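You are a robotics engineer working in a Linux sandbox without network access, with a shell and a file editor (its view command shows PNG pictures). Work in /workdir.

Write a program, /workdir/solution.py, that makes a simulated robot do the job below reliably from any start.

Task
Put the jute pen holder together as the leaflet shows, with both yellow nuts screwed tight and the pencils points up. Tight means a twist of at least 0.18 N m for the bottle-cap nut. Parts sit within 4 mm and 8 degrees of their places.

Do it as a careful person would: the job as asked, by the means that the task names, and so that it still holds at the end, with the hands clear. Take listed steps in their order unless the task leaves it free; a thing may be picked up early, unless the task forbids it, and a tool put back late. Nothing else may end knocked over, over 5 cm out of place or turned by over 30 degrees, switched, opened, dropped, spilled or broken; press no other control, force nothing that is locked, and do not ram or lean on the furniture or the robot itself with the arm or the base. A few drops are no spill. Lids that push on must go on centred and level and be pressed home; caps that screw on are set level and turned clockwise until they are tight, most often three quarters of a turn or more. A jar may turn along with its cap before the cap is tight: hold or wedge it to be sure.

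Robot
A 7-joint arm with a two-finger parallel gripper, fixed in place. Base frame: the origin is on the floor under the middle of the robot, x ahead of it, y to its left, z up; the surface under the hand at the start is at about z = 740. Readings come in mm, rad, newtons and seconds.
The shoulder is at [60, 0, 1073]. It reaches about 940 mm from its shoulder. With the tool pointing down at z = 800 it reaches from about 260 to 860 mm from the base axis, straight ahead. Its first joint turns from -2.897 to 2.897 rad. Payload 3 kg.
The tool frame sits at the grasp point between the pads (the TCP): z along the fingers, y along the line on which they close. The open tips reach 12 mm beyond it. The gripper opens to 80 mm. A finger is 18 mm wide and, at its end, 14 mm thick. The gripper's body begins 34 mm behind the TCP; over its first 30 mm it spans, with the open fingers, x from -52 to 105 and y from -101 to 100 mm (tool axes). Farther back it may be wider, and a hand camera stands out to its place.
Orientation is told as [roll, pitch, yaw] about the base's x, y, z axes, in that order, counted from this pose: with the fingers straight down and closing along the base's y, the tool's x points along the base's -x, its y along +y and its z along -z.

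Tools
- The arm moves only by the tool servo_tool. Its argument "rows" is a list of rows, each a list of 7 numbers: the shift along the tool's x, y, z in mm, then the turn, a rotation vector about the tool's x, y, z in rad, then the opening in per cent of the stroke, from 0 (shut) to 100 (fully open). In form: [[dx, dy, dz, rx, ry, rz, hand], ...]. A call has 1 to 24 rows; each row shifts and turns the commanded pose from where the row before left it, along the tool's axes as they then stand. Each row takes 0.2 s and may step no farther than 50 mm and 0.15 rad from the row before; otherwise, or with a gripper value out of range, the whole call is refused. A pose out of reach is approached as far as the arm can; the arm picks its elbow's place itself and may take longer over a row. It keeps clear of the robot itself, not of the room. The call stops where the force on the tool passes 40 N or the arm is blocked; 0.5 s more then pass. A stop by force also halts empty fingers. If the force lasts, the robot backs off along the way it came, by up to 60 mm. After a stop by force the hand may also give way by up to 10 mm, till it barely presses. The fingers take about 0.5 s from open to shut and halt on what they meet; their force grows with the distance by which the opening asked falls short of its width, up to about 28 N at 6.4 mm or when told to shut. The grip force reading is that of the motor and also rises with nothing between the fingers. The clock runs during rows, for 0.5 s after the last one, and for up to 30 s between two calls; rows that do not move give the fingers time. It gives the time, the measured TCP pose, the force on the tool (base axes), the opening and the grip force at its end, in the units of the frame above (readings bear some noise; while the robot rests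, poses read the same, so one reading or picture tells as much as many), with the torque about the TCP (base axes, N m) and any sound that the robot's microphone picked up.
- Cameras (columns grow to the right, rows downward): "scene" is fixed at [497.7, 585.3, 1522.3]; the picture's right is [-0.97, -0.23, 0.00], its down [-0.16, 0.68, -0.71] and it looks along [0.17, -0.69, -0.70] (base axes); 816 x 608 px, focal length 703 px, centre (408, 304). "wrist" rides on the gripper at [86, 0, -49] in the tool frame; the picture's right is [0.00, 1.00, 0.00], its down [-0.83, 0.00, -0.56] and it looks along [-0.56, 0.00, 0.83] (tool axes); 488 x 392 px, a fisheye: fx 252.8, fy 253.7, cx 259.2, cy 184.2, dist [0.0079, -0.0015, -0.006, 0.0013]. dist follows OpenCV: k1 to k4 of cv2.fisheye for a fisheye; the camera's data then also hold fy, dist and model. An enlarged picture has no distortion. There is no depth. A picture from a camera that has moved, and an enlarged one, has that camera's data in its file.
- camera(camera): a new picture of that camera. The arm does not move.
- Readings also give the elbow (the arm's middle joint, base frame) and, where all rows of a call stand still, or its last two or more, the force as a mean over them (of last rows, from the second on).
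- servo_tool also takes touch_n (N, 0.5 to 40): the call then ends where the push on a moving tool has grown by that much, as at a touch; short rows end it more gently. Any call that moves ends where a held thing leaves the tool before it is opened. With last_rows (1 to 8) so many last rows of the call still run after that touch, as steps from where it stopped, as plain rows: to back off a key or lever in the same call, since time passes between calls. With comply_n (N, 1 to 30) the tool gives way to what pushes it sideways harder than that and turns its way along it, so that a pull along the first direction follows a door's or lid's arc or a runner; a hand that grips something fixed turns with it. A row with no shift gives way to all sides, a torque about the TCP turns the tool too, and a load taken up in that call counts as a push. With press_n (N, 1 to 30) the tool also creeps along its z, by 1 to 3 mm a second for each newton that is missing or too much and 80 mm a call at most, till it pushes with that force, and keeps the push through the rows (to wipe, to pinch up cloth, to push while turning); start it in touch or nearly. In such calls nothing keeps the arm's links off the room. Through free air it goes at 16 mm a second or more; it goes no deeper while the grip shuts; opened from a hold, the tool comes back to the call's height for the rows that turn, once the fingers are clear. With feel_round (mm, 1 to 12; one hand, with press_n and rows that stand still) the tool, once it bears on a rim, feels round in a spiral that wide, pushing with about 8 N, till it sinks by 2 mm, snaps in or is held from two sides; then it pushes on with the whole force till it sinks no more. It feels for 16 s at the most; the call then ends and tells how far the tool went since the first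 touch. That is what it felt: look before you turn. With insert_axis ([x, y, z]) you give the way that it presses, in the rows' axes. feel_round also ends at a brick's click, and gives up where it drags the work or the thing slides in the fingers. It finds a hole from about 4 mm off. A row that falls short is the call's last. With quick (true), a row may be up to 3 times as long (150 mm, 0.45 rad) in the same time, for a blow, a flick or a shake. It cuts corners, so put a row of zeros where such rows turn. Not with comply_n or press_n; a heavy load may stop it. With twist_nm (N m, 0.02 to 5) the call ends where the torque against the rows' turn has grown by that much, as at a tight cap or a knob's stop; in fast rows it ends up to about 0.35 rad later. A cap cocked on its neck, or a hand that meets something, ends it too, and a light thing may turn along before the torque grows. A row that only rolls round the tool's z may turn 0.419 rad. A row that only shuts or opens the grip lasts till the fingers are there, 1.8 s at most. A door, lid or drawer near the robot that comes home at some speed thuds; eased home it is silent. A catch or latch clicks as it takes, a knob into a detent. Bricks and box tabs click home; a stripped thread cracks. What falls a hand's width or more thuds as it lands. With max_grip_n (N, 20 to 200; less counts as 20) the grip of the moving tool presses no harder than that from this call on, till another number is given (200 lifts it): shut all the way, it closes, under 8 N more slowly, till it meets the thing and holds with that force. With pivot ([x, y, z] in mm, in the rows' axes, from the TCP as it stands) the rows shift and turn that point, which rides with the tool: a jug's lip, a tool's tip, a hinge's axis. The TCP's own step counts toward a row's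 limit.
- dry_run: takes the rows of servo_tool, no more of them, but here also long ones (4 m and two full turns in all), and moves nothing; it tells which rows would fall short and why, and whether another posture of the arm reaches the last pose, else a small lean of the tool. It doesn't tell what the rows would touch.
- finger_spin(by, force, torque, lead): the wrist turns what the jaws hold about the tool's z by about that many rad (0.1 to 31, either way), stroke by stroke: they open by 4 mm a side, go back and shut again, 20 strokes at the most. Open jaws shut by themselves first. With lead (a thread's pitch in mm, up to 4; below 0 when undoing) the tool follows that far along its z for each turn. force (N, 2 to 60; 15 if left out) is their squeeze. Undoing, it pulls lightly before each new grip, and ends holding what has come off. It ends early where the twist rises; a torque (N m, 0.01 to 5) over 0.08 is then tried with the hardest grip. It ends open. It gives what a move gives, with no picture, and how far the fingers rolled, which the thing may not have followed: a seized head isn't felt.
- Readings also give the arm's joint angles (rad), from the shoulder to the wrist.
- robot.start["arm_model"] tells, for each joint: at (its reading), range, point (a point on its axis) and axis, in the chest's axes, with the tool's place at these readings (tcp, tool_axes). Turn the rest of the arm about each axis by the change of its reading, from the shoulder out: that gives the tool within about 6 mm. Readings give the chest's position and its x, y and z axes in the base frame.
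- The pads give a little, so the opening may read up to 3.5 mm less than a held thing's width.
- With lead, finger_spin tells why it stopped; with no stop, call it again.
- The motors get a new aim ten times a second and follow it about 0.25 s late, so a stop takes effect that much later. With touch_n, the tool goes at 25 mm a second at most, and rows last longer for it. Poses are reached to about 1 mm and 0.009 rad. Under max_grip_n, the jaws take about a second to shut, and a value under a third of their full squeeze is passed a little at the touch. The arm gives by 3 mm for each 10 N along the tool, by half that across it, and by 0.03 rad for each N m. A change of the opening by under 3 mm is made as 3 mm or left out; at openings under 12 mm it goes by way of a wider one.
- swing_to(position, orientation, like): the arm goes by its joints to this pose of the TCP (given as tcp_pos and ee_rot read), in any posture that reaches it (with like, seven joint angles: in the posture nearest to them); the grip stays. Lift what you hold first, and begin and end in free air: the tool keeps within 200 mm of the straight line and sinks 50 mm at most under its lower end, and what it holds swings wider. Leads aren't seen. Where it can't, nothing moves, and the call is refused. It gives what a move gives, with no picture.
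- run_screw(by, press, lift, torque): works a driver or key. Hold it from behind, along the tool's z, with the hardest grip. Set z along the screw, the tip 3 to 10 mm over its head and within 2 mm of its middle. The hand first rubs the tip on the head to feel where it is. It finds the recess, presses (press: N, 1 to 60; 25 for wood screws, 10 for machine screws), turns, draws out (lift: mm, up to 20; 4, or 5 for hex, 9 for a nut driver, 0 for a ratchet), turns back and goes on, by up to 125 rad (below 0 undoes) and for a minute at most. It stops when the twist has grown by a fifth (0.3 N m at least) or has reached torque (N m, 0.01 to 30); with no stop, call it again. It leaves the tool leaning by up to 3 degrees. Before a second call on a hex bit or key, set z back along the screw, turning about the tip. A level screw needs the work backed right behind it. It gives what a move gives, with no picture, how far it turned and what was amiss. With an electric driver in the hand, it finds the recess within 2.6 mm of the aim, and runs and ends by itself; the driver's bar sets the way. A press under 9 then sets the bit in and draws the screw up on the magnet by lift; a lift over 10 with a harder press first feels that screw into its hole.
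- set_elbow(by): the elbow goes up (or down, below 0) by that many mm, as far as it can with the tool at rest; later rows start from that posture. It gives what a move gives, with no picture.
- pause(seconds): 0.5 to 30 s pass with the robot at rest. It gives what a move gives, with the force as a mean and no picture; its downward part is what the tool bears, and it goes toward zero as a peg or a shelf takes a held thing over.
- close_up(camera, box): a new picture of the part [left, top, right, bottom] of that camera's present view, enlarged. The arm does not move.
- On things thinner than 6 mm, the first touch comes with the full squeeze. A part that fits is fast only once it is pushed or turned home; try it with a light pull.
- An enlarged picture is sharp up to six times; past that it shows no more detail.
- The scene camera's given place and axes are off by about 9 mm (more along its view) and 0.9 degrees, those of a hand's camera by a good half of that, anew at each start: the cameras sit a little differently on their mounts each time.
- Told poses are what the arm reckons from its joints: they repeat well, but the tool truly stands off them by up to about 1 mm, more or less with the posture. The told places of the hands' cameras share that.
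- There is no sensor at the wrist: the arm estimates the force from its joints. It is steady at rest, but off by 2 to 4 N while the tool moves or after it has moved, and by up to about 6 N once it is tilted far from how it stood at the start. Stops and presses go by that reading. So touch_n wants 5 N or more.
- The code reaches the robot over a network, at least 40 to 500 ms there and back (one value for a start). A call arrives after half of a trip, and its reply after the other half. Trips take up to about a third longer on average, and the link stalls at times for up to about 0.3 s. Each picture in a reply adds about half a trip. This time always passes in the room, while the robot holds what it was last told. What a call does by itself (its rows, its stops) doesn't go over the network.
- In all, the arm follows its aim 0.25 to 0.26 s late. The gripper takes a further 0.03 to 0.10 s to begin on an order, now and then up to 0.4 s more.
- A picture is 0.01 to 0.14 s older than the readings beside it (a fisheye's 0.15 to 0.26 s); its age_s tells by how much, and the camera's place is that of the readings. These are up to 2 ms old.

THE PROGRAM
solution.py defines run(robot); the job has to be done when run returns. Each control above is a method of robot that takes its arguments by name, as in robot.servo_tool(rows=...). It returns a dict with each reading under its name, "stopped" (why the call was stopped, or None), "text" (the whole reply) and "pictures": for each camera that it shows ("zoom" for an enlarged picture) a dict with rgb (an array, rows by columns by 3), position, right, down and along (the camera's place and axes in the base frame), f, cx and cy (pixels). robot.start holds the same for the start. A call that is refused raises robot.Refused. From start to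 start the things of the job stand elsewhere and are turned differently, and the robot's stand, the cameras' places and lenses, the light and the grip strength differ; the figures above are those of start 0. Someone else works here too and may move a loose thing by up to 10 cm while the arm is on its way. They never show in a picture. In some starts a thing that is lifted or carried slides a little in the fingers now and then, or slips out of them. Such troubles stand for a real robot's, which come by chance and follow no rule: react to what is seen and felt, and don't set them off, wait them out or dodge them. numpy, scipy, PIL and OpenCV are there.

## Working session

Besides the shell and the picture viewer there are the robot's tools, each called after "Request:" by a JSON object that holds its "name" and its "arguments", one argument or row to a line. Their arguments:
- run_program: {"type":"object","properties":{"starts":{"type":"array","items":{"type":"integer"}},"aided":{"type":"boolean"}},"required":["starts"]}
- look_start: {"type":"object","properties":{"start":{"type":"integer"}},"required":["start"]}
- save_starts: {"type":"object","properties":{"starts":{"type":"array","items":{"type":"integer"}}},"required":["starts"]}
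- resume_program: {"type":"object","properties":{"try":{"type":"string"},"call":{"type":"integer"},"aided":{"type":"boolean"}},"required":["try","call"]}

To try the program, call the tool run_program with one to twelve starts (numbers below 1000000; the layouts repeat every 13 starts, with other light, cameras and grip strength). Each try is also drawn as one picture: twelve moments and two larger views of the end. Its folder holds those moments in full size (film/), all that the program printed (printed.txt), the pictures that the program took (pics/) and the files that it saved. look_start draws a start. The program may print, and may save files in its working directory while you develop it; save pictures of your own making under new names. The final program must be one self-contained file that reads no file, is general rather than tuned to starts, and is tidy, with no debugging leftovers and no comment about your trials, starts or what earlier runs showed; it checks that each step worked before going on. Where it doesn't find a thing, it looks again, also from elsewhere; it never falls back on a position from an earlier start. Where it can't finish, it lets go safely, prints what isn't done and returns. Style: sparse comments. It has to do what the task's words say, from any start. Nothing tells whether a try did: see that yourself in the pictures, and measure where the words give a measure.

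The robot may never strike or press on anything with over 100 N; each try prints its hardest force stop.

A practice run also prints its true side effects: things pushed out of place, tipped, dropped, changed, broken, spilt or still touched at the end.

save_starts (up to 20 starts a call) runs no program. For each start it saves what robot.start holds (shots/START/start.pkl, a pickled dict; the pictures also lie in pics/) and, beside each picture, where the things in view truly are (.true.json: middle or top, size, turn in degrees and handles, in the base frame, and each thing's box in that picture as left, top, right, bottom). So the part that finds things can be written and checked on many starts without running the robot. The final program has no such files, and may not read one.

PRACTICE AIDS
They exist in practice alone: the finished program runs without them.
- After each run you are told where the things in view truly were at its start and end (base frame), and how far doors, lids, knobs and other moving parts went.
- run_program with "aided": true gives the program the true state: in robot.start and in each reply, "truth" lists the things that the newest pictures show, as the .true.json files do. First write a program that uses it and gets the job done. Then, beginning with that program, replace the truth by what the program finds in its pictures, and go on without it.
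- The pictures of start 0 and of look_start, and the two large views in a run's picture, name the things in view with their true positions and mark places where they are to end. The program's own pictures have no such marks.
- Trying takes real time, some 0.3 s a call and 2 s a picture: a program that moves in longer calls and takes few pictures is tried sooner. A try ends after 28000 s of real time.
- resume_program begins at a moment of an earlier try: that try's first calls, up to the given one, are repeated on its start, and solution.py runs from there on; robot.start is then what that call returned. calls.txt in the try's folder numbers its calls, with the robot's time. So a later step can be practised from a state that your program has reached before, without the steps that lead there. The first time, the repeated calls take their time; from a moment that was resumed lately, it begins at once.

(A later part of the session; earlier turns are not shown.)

```bash
cd /workdir && cat src/k_job.py
```

```text
# ---------------------------------------------------------------- the leaflet's steps

class Step:
    """A part, its seat on the base, and the heights at which it must pass something on its way down."""

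    def __init__(self, kind, seat, gates=(), play=1.3, host=None, drop=0, verb="fit", cost=0):
        self.kind, self.seat, self.gates = kind, seat, gates
        self.play, self.host, self.drop, self.verb, self.cost = play, host, drop, verb, cost
        self.turned = self.detours = 0

    def __str__(self):
        return f"{self.verb} the {self.kind}"


def leaflet():
    tall, short = SLAB + TALL, SLAB + SHORT
    yoke, cross = SLAB + REEL, short + EARS - DIVIDER
    cans = {"tall can": (-CAN_X, tall), "short can": (CAN_X, short)}
    steps = [Step(kind, flat(cans[kind][0], ROW, SLAB), [(COLLAR_TOP, "base")]) for kind in ("short can", "tall can")]
    steps += [Step("reel", flat(s * STUD_X, ROW, SLAB), [(STUD_TOP, "base")], 1.0) for s in SIDES]
    steps += [Step("yoke", flat(0, ROW, yoke), [(tall, "tall can"), (short, "short can"), (STUD_TOP, "base")], 1.1)]
    for s in SIDES[::-1]:
        steps += [Step("nut", flat(s * STUD_X, ROW, yoke + YOKE + THREAD), [(STUD_TOP, "base")], 1.1),
                  Step("nut", flat(s * STUD_X, ROW, yoke + YOKE), verb="tighten")]
    for paint, host, layer in (("red", "tall can", 0), ("green", "short can", 0),
                               ("green", "tall can", 1), ("red", "short can", 1)):
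        (u, top), height = cans[host], yoke + YOKE + layer * BANGLE
        steps.append(Step(paint + " bangle", flat(u, ROW, height), [(top, host)], 1.3, host, top - height - 14))
    slot = [(cross + DIVIDER, "orange divider"), (cross + DIVIDER / 2, "orange divider")]
    orange = Step("orange divider", flat(CAN_X, ROW, cross), [(short, "short can")], 1.3, "short can", 10)
    blue = Step("blue divider", flat(CAN_X, ROW, cross, np.pi / 2), slot, 0.8, "short can", 10)
    for step, checked in ((orange, [orange]), (blue, [orange, blue, orange])):
        steps += [step, *(Step(other.kind, other.seat, verb="straighten") for other in checked)]
    return steps + [Step(paint + " pencil", flat(i * HOLE_X, HOLE_Y, SLAB + 2), [(BLOCK_TOP, "base")], 2.0)
                    for i, paint in ((-1, "red"), (0, "yellow"), (1, "blue"))]


THREAD, PITCH = 3.0, 1.0
TIGHT, JAMMED, SHORT_STROKE = 0.23, 1.3, 0.55
SQUEEZE = 14
# sideways tries for a part that meets something, in units of the play: towards the camera and across
NUDGES = np.array([(0, 0), (0, 0), (1, 0), (-1, 0), (2, 0), (-2, 0), (0, 1), (0, -1), (3.5, 0), (-3.5, 0)])


class Job:
    def __init__(self, robot):
        self.arm = Arm(robot)
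        self.eyes = Eyes(self.arm)
        self.world = World(740.0)
        self.mover = Mover(self.arm, self.eyes, self.world)
        self.scout = Scout(self.arm, self.eyes, self.mover, self.world)
        self.left = leaflet()
        self.surveyed = False
        self.grasp = None   # how the held part was taken
        self.chances = 0    # tries left with this grip
        self.astray = None  # a part whose place is in doubt

    def targets(self, thing, steps):
        return [Target(self.arm.kin, self.world, thing, step) for step in steps]

    def stopovers(self, thing, *attitudes):
        """Where a part can be left to get a better grip on it: upright if possible, else lying, else as given."""
        world, kind = self.world, thing.kind
        spot, sky, to_base = world.free_spot(thing, self.arm.kin.shoulder), world.skyline(thing), world.base.pose.inv()
        found = [Step(kind, to_base * self.scout.frame.up(16))] if kind == "yoke" else []
        steady = [rest.R for rest, _ in rests(kind)[:1 if kind.endswith(("yoke", "pencil")) else 2]]
        for rank, attitude in enumerate(steady + list(attitudes)):
            alike, cost = len(grasps(kind)[1]) > 2 and attitude[2, 2] > 0.999, 12 * rank + 8 * (kind == "yoke")
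            for yaw in ROUND[::36 if alike else 5]:
                turn = rot(EZ * yaw) @ attitude
                points = part(kind, Pose(R=turn)).points()
                place = spot - (*points[:, :2].mean(0), points[:, 2].min() - 0.5)
                if kind != "yoke" or sky.headroom(points + place) > 0:
                    found.append(Step(kind, to_base * Pose(place, turn), drop=12, cost=cost))
        return found

    # ------------------------------------------------------------ taking

    def plan(self, thing, *steps, rough=False):
        return plan_move(self.arm.kin, self.world, thing, self.targets(thing, steps), rough)

    def plan_aside(self, thing):
        return self.plan(thing, *self.stopovers(thing))

    def blockers(self, thing):
        """The loose parts that keep the hand from a part, the likeliest first."""
        world = self.world
        loose, world.loose = world.loose, [thing]
        plan = self.plan(thing) or self.plan(thing, rough=True)
        world.loose = loose
        room = {other: clearance(HAND + fingers(plan[1].opening), plan[1].pose, other.points())
                for other in loose if plan and other is not thing}
        return sorted((other for other in room if room[other] < 5), key=room.get)

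    def choose(self, things, step):
        """A part with a grasp and a stance to take it in, and whether it can go straight to its seat."""
        things = sorted(things, key=lambda thing: np.linalg.norm(thing.pose.p - self.arm.kin.shoulder))
        awkward = []
        for thing in things:
            plan = self.plan(thing, step)
            if plan and (sum(p.cost for p in plan) < 11 or step.detours or step.kind.endswith(("yoke", "pencil"))):
                return thing, *plan, True
            awkward += [(thing, *plan, True)] if plan else []
        for thing in things:
            plan = self.plan_aside(thing) or (not awkward and self.plan(thing, rough=True))
            if plan:
                return thing, *plan, False
        if awkward:
            return awkward[0]
        for other in self.blockers(things[0]):
            plan = self.plan_aside(other)
            if plan:
                return other, *plan, False
        self.doubt(things[0])
        raise Setback(f"the {step.kind} cannot be gripped where it is")

    def doubt(self, thing):
        self.world.loose.remove(thing)
        self.astray = thing

    def hover(self, thing, stance, sure):
        """Goes over a part and looks at it. Gives the pose to grip it in, or None if it is not there."""
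        tips = stance.pose([(x, y * stance.opening / 2, 12) for x in (-9, 9) for y in SIDES])[:, 2].min()
        rise = way_out(stance.pose) * (thing.points()[:, 2].max() + 32 - tips)
        self.mover.travel(stance.pose.moved(rise), stance.joints, stance.opening)
        seen = self.scout.revisit(thing, sure)
        if not seen:
            return None
        before, thing.pose = thing.pose, seen.pose
        return thing.pose * before.inv() * stance.pose

    def descend(self, pose):
        arm, out = self.arm, way_out(pose)
        self.mover.go(pose.moved(out * ((arm.pose.p - pose.p) @ out - 18)), step=9, rest=1)
        arm.feel(pose, 4, 8, 2)
        if np.linalg.norm(arm.pose.p - pose.p) > 3.5:
            self.world.mishaps.append(pose)
            raise Setback("the hand met something on its way down")

    def close_on(self, width, **limit):
        arm, opening = self.arm, self.arm.opening
        arm.grip(width - SQUEEZE, **limit)
        if not arm.holds() or arm.width > width + 4:
            arm.grip(opening)
            raise Setback("the grip missed")

    def withdraw(self, height):
        start = self.arm.pose
        self.mover.go(start.moved(way_out(start) * 20), step=7, rest=0, free=False)
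        self.mover.go(start.moved(way_out(start) * height), step=15)

    def take(self, thing, grasp, pose, shift):
        arm, height = self.arm, (self.arm.pose.p - pose.p) @ way_out(pose)
        self.descend(pose)
        off = pose.inv()(arm.pose.p) * (1, 0, 1)
        self.close_on(grasp.width)
        self.world.loose.remove(thing)
        self.grasp, self.mover.held = grasp, thing.at(Pose(-off) * grasp.pose.inv())
        if np.any(shift):
            self.mover.go(arm.pose.up(1), pose.moved(shift + EZ), step=5)
        self.withdraw(height)

    def fetch(self, step):
        things = [thing for thing in self.world.loose if thing.kind == step.kind]
        if not things:
            return self.scout.search(step.kind, self.scout.frame((0, -150, 0)))
        thing, grasp, stance, direct = self.choose(things, step)
        pose = self.hover(thing, stance, self.scout.sure)
        if pose is None:
            self.doubt(thing)
        elif np.linalg.norm(pose.p - stance.pose.p) < 4 and angle_between(pose, stance.pose) < 0.06:
            self.chances = 3 if direct else 0
            self.take(thing, grasp, pose, stance.exit)

    # ------------------------------------------------------------ fitting

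    def in_hand(self):
        return self.mover.held.at(self.arm.pose * self.mover.held.pose)

    def look_in_hand(self, view, others):
        """Measures how the part sits between the fingers; it may have slid."""
        held, across, up = self.mover.held, view.tool.R[:, 1], way_out(view.tool)
        thing = held.at(view.tool * held.pose)
        pads = Pose(view.tool(EZ * PAD), np.column_stack([np.cross(across, up), across, up]))
        if held.kind.endswith("can"):
            thing.solids = [solid.squashed(min(1, (view.width + 0.3) / 50)) for solid in held.solids]
        if held.kind == "yoke":
            seen, share = match(thing, [view], pads, (2, 0.4, 2, 0.015, 0.05, 0.015), others,
                                grid(6, i0=(9, 1), i2=(9, 1), i4=(0.18, 0.02)), step=1.0)
        else:
            # One camera tells little of depth, so a part is taken to have sunk straight down unless more shows.
            seen, share = match(thing, [view], pads, (0.05, 0.4, 3, 0.01, 0.002, 0.01), others,
                                grid(6, i2=(12, 0.5)), (1.5, 1.0, 0.8), 1.0)

        def after_slide(sunk, turn):
            guess = thing.at(pads * Pose(-EZ * sunk, rot(EY * turn)) * pads.inv() * thing.pose)
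            return match(guess, [view], pads, (5, 0.6, 5, 0.03, 0.1, 0.03), others,
                         grid(6, i0=(14, 1.4), i2=(14, 1.4), i4=(0.18, 0.02)), step=1.0)

        for least, slides in ((0.4, [(0, 0), (20, 0)]), (0.3, [(0, turn) for turn in (0.35, -0.35, 0.7, -0.7)])):
            if share < least:
                other, better = max(itertools.starmap(after_slide, slides), key=lambda pair: pair[1])
                if better > share + 0.2:
                    seen, share = other, better
        if share > 0.2:
            held.pose = view.tool.inv() * seen.pose
        elif self.chances >= 0:
            raise Setback(f"the {held.kind} does not sit in the hand as it should")

    def look_at_load(self, focus, margin):
        """A close-up of the held part and of these points."""
        points = self.in_hand().points()
        points = points[points[:, 2] < max(self.arm.pose.p[2] + 12, points[:, 2].min() + 10)][::20]
        view = self.eyes.zoom(np.vstack([points, focus]), margin)
        self.look_in_hand(view, self.world.around(np.reshape(focus, (-1, 3)).mean(0)))
        return view

    def sight(self, step, gate):
        """Looks at the part and at what it has to pass; gives the latter's offset from its place."""
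        world, (height, name) = self.world, gate
        mate, focus = world.mounted(name), world.base.pose((*step.seat.p[:2], height))
        view = self.look_at_load(focus, 22)
        turn = 0.03 if name.endswith("divider") else 0.002
        seen, share = match(mate, [view], Pose(focus), (1.0, 1.0, 0.6, turn / 2, turn / 2, turn),
                            [self.in_hand(), *world.around(focus, mate)],
                            grid(6, i0=(3.5, 0.5), i1=(3.5, 0.5)), (1.5, 1.0, 0.8), 1.0)
        return ((seen.pose * mate.pose.inv())(focus) - focus) * (1, 1, 0) * (share > 0.25)

    def tool_at(self, step, stance, height, offset=(0, 0, 0)):
        """The tool's pose that holds the part over its seat with its foot at that height above the table."""
        seat = (self.world.base.pose * step.seat).up(height - step.seat.p[2]).moved(offset)
        return seat * Pose(R=rot(EZ * stance.spin)) * self.mover.held.pose.inv()

    def foot(self):
        return self.in_hand().pose.p[2] - self.world.table

    def check_hold(self, step, stance):
        """The stance was chosen for a certain hold; it may leave no room once the part has slid."""
        moved = self.mover.held.pose * self.grasp.pose
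        shift, turn = np.linalg.norm(moved.p), np.linalg.norm(rotvec(moved.R))
        now = Stance(self.tool_at(step, stance, step.seat.p[2] + stance.lift + 2), stance.spin, 0)
        changed = shift > 3 or turn > 0.04
        if turn > 0.16 or (changed and not self.targets(self.in_hand(), [step])[0].admits(now, self.grasp.width)):
            raise Setback(f"the {self.mover.held.kind} has slid in the fingers")

    def note_touch(self, height):
        """A part that has met a gate has its foot at that height, which tells how far it is from the camera."""
        pose, error = self.in_hand().pose, height - self.foot()
        ray = unit(pose.p - self.arm.pose(EYE))
        if 0.8 < abs(error) < 9:
            self.mover.held.pose = self.arm.pose.inv() * pose.moved(ray * error / min(ray[2], -0.5))

    def nudges(self, step, reach):
        toward = unit((self.arm.pose(EYE) - self.in_hand().pose.p) * (1, 1, 0))
        return step.play * NUDGES[np.abs(NUDGES).max(1) <= reach] @ (toward, np.cross(EZ, toward))

    def pass_gate(self, step, stance, gate, depth):
        """Brings the part through a gate; gives the offset at which it went."""
        mover, height = self.mover, gate[0]
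        for nudge in self.nudges(step, 4):
            offset = self.sight(step, gate) + nudge
            self.check_hold(step, stance)
            for gap in (6, 3):
                if self.foot() > height + gap + 1 or gap == 3:
                    mover.go(self.tool_at(step, stance, height + gap, offset), step=6)
            before = mover.held.pose
            mover.feel(self.tool_at(step, stance, depth, offset), 1.5, 6)
            if self.foot() < height - 3.2:
                self.look_at_load(self.in_hand().pose.p, 15)
                if self.foot() < height - 3.2 and angle_between(before, mover.held.pose) < 0.035:
                    return offset
            elif step.kind != "yoke":
                self.note_touch(height)
            mover.go(self.arm.pose.up(max(2, height + 9 - self.foot())), step=5)
        raise Setback(f"the {step.kind} does not pass the {gate[1]}")

    def lower(self, step, stance):
        """Brings the part from above into its seat, or as near to it as the hand can follow."""
        mover, offset, end = self.mover, np.zeros(3), step.seat.p[2] + stance.lift
        for gate in step.gates:
            if self.foot() > gate[0] + 20:
                mover.go(self.tool_at(step, stance, gate[0] + (15 if gate is step.gates[0] else 8), offset), step=6)
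            offset = self.pass_gate(step, stance, gate, max(gate[0] - 7, end + 1))
        if not step.gates:
            mover.go(self.tool_at(step, stance, end + 25), step=6)
        line = self.arm.pose
        for nudge in self.nudges(step, 1):
            if nudge.any():
                mover.go(line.moved(nudge).up(self.arm.pose.p[2] + 3 - line.p[2]), step=3)
            if self.foot() > end + 9:
                mover.feel(self.arm.pose.up(end + 4 - self.foot()), 4, 8, 0)
            mover.feel(self.arm.pose.up(end - (stance.lift == 0) - self.foot()), 1.5, 6)
            if self.foot() < end + (3.5 if step.gates else 6):
                return
        if self.chances > 1 and step.gates:
            raise Setback(f"the {step.kind} sticks on its way down")

    def place(self, step, stance):
        """Takes the held part to a seat and lets it go there."""
        arm, mover, world = self.arm, self.mover, self.world
        entry = step.gates[0][0] if step.gates else step.seat.p[2] + stance.lift
        mover.travel(self.tool_at(step, stance, entry + 42), stance.joints)
        view = self.look_at_load(world.base.points()[::200] if step.gates else self.in_hand().pose.p, 10)
        if step.gates and not self.scout.locate_base(view, 8, self.in_hand()):
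            self.scout.find_base()
            raise Setback("the base was not where it had been")
        self.check_hold(step, stance)
        self.lower(step, stance)
        top, mover.held = self.in_hand().points()[:, 2].max(), None
        thing = part(step.kind, world.base.pose * step.seat * Pose(R=rot(EZ * stance.spin)))
        arm.grip(max(stance.opening, 13))
        return thing, max(top + 35 - arm.pose.p[2], 45)

    def easy_attitude(self):
        """About as the part is held now, with the jaws nearly level; the yoke must not be left on its edge."""
        across, thing = self.arm.pose.R[:, 1], self.in_hand()
        slope = np.arcsin(across[2])
        wanted = np.copysign(np.clip(abs(slope), 0.3 * (thing.kind == "yoke"), 0.35), slope)
        return rot(unit(np.cross(across, EZ)) * (wanted - slope)) @ thing.pose.R

    def deliver(self, step):
        """Takes the held part to its seat or, when this grip is spent, to a stopover."""
        self.chances -= 1
        if self.chances < 0:
            self.look_at_load(self.in_hand().pose.p, 15)
        thing, self.grasp.pose = self.in_hand(), self.mover.held.pose.inv()
        stance = self.chances >= 0 and plan_put(self.targets(thing, [step]), self.grasp)
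        stance = stance or plan_put(self.targets(thing, self.stopovers(thing, self.easy_attitude())), self.grasp)
        if not stance:
            self.chances = 1
            raise Setback(f"there is no way to put the {thing.kind} down")
        thing, height = self.place(stance.step, stance)
        step.detours += 1
        if stance.step is step or np.sin(2 * thing.pose.lean) > 0.02:
            self.astray = thing
        else:
            self.world.loose.append(thing)
        self.withdraw(height)

    def inspect(self, thing):
        """Looks at a seat; gives the part as seen in or above it, or None."""
        centre = middle(thing)
        view = self.eyes.zoom(np.vstack([thing.points()[::20], centre + EZ * 20]), 15)
        others = self.world.around(centre, thing)
        if thing.kind.endswith("divider"):
            thing.pose = Pose(thing.pose.p, self.scout.settle(thing, [view], 14)[0].pose.R)
        seen, share = match(thing, [view], Pose(centre), (1.2, 1.2, 6, 0.04, 0.04, 0.04), others,
                            grid(6, i0=(2, 1), i1=(2, 1), i2=(8, 0.7)), step=1.0)
        return seen if share > (0.45 if thing.solids[0].paint in CLOSE_TO_WOOD else 0.27) else None

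    def verify(self, thing, step):
        """Whether a part is in its seat, and how it was seen. If need be, looks at the base and from other sides."""
        for turn in (None, 0, 70):
            if turn is not None:
                self.scout.face(thing, turn)
                if not self.scout.locate_base(self.eyes.zoom(self.world.base.points()[::200], 10), 8, thing):
                    self.scout.find_base()
            thing.pose = self.world.base.pose * step.seat
            seen = self.inspect(thing)
            off = middle(seen) - middle(thing) if seen else EZ * 99
            low = off[2] < 2.2 or step.verb != "tighten"
            if low and np.linalg.norm(off) < 4 and angle_between(seen.pose, thing.pose) < 0.12:
                return True, seen
        return False, seen

    def trace(self, step):
        """Finds out what has become of a part that is out of the hand; tells whether it is in its seat."""
        thing, near = part(step.kind, self.world.base.pose * step.seat), middle(self.astray)
        close = self.astray.kind == step.kind and np.linalg.norm((near - middle(thing))[:2]) < 50
        seated, seen = self.verify(thing, step) if close else (False, None)
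        if seated:
            self.world.fitted.append(thing)
        elif seen:
            self.world.loose.append(seen)
        else:
            self.scout.search(self.astray.kind, near)
        self.astray = None
        return seated

    def straighten(self, step):
        """A divider lies loose on the rim. Tells whether it is square to the base, and else turns it back."""
        thing, seat = self.world.mounted(step.kind), self.world.base.pose * step.seat
        seen = self.scout.revisit(thing, 0.35)
        if not seen:
            step.detours += 1
            self.scout.face(thing, 70 * (step.detours - 1))
            raise Setback(f"the {step.kind} is not to be seen")
        thing.pose = seen.pose
        if abs(np.sin(thing.pose.yaw - seat.yaw)) < 4 * DEG:
            return True
        plan = self.plan(thing, step)
        pose = plan and self.hover(thing, plan[1], 0.35)
        if not pose:
            raise Setback(f"the {step.kind} cannot be gripped where it is")
        self.descend(pose)
        self.close_on(plan[0].width)
        skew = np.arctan(np.tan(thing.pose.yaw - seat.yaw))
        self.mover.go(self.arm.pose.turned(-skew, thing.pose.p), turn=0.03)
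        thing.pose = thing.pose.turned(-skew, thing.pose.p)
        self.arm.grip(max(plan[1].opening, 13))
        self.withdraw(50)
        return False

    # ------------------------------------------------------------ screwing

    def stroke(self, home, stance, axis, testing):
        """Grips the nut, turns it and lets go. A testing stroke begins slowly and tells whether the nut is tight."""
        arm = self.arm

        def arc(end, step, press=0):
            start = angle_between(home, arm.aim)
            angles = np.linspace(start, end, int(abs(end - start) / step) + 2)[1:]
            return [home.turned(-angle, axis).up(-press) for angle in angles]

        if angle_between(home, arm.pose) > 0.05:
            self.mover.go(*arc(0, 0.145), turn=0.149, rest=1)
        if np.linalg.norm((arm.pose.p - home.p)[:2]) > 0.9:
            self.mover.go(home, rest=1)
        self.close_on(30, max_grip_n=30)
        tight = testing and not arm.move(*arc(0.3, 0.03), rest=0, free=False, twist_nm=TIGHT)
        # The hand springs back after a stop, so it always goes on clockwise, with the pads slipping if need be.
        self.mover.go(*arc(SHORT_STROKE if tight else stance.stroke, 0.06 if tight else 0.145, press=1),
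                      turn=0.149, rest=0, free=False, twist_nm=JAMMED)
        arm.grip(stance.opening, max_grip_n=200)
        return tight

    def tighten(self, step):
        """Turns the last nut down its stud till it has stood up to the test twist twice running."""
        nut, seat = self.world.fitted[-1], self.world.base.pose * step.seat
        stance = plan_strokes(self.arm.kin, self.world, nut, seat)
        if not stance:
            raise Setback("there is no room to turn the nut")
        stance.pose = nut.pose * seat.inv() * stance.pose
        home = self.hover(nut, stance, 0.35)
        if home is None:
            self.scout.find_base()
            raise Setback("the nut is not to be seen on its stud")
        self.descend(home)
        full, passed = THREAD / PITCH * 2 * np.pi, 0
        while passed < 2:
            if step.turned > 2 * full:
                step.turned = 1.5 * full
                raise Setback("the nut does not come tight")
            passed = passed + 1 if self.stroke(home, stance, nut.pose.p, step.turned > 1.02 * full) else 0
            angle = SHORT_STROKE if passed else stance.stroke
            sunk = PITCH * np.clip(full - step.turned, 0, angle) / (2 * np.pi)
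            step.turned, home, nut.pose = step.turned + angle, home.up(-sunk), nut.pose.up(-sunk)
        step.turned = full
        self.withdraw(50)
        self.scout.locate_base(self.eyes.zoom(self.world.base.points()[::200], 10), 8)
        if not self.verify(nut, step)[0]:
            raise Setback("the nut is not down on the yoke")
        return True

    # ------------------------------------------------------------ the whole job

    def do(self, step):
        """One attempt at a step; tells whether it is done."""
        if not self.surveyed:
            self.scout.survey()
            self.surveyed = True
        if step.verb == "tighten":
            return self.tighten(step)
        if step.verb == "straighten":
            return self.straighten(step)
        if not self.mover.held and not self.astray:
            self.fetch(step)
        if self.mover.held:
            self.deliver(step)
        return bool(self.astray) and self.trace(step)

    def recover(self):
        """Gets the hand clear after a setback, and notes a part that it has lost."""
        arm, mover = self.arm, self.mover
        if mover.held and not arm.gripping:
            self.astray, mover.held = self.in_hand(), None
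            arm.grip(self.grasp.width + 8)
        elif arm.gripping and not mover.held:
            arm.grip(arm.width + 8)
        points = arm.pose(mover.outline())
        rise = np.clip(25 - self.world.skyline().headroom(points), 0, 130)
        if rise > 1:
            arm.move(arm.pose.moved(way_out(arm.pose) * rise), step=5, touch_n=12)

    def persist(self, step):
        """Attempts a step till it is done or there is no more hope; tells which."""
        for attempt in range(20):
            self.scout.sure = 0.58 - 0.008 * attempt
            try:
                if self.do(step):
                    return True
            except Exception as setback:
                print(f"Trying to {step}: {setback}.")
                self.recover()
            if self.scout.searches > 5:
                break
        return False

    def assemble(self):
        for step in list(self.left):
            if self.persist(step):
                self.left.remove(step)
            elif step.verb != "straighten":
                break
            self.world.mishaps.clear()

    def stand_back(self):
        """Puts down whatever is still in the hand, and lifts the hand clear."""
        arm = self.arm
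        try:
            if self.mover.held:
                self.chances = 0
                self.deliver(self.left[0])
        except Exception as setback:
            print(f"Trying to put a part down: {setback}.")
        if arm.gripping:
            arm.move(arm.pose.up(self.world.table - arm.pose.p[2]), step=5, touch_n=6)
            arm.grip(arm.width + 14)
        arm.move(arm.pose.up(60), step=5, touch_n=12)


def run(robot):
    job = Job(robot)
    for stage in (job.assemble, job.stand_back):
        try:
            stage()
        except robot.Refused as refusal:
            print(f"The robot refused a move: {refusal}.")
    print("Not done: " + ", ".join(map(str, job.left)) + "." if job.left else "The pen holder is assembled.")
```

```bash
cd /workdir && cat src/[a-x]_*.py > solution.py && python -c "import ast;ast.parse(open('solution.py').read());print('ok')" && wc solution.py && grep -n "truth\|open(\|_dev\|pickle" solution.py; python -m pyflakes solution.py 2>&1 | head; cp -r src src_bak9
```

```text
ok
  2399  14214 117926 solution.py
python3.13: No module named pyflakes
```

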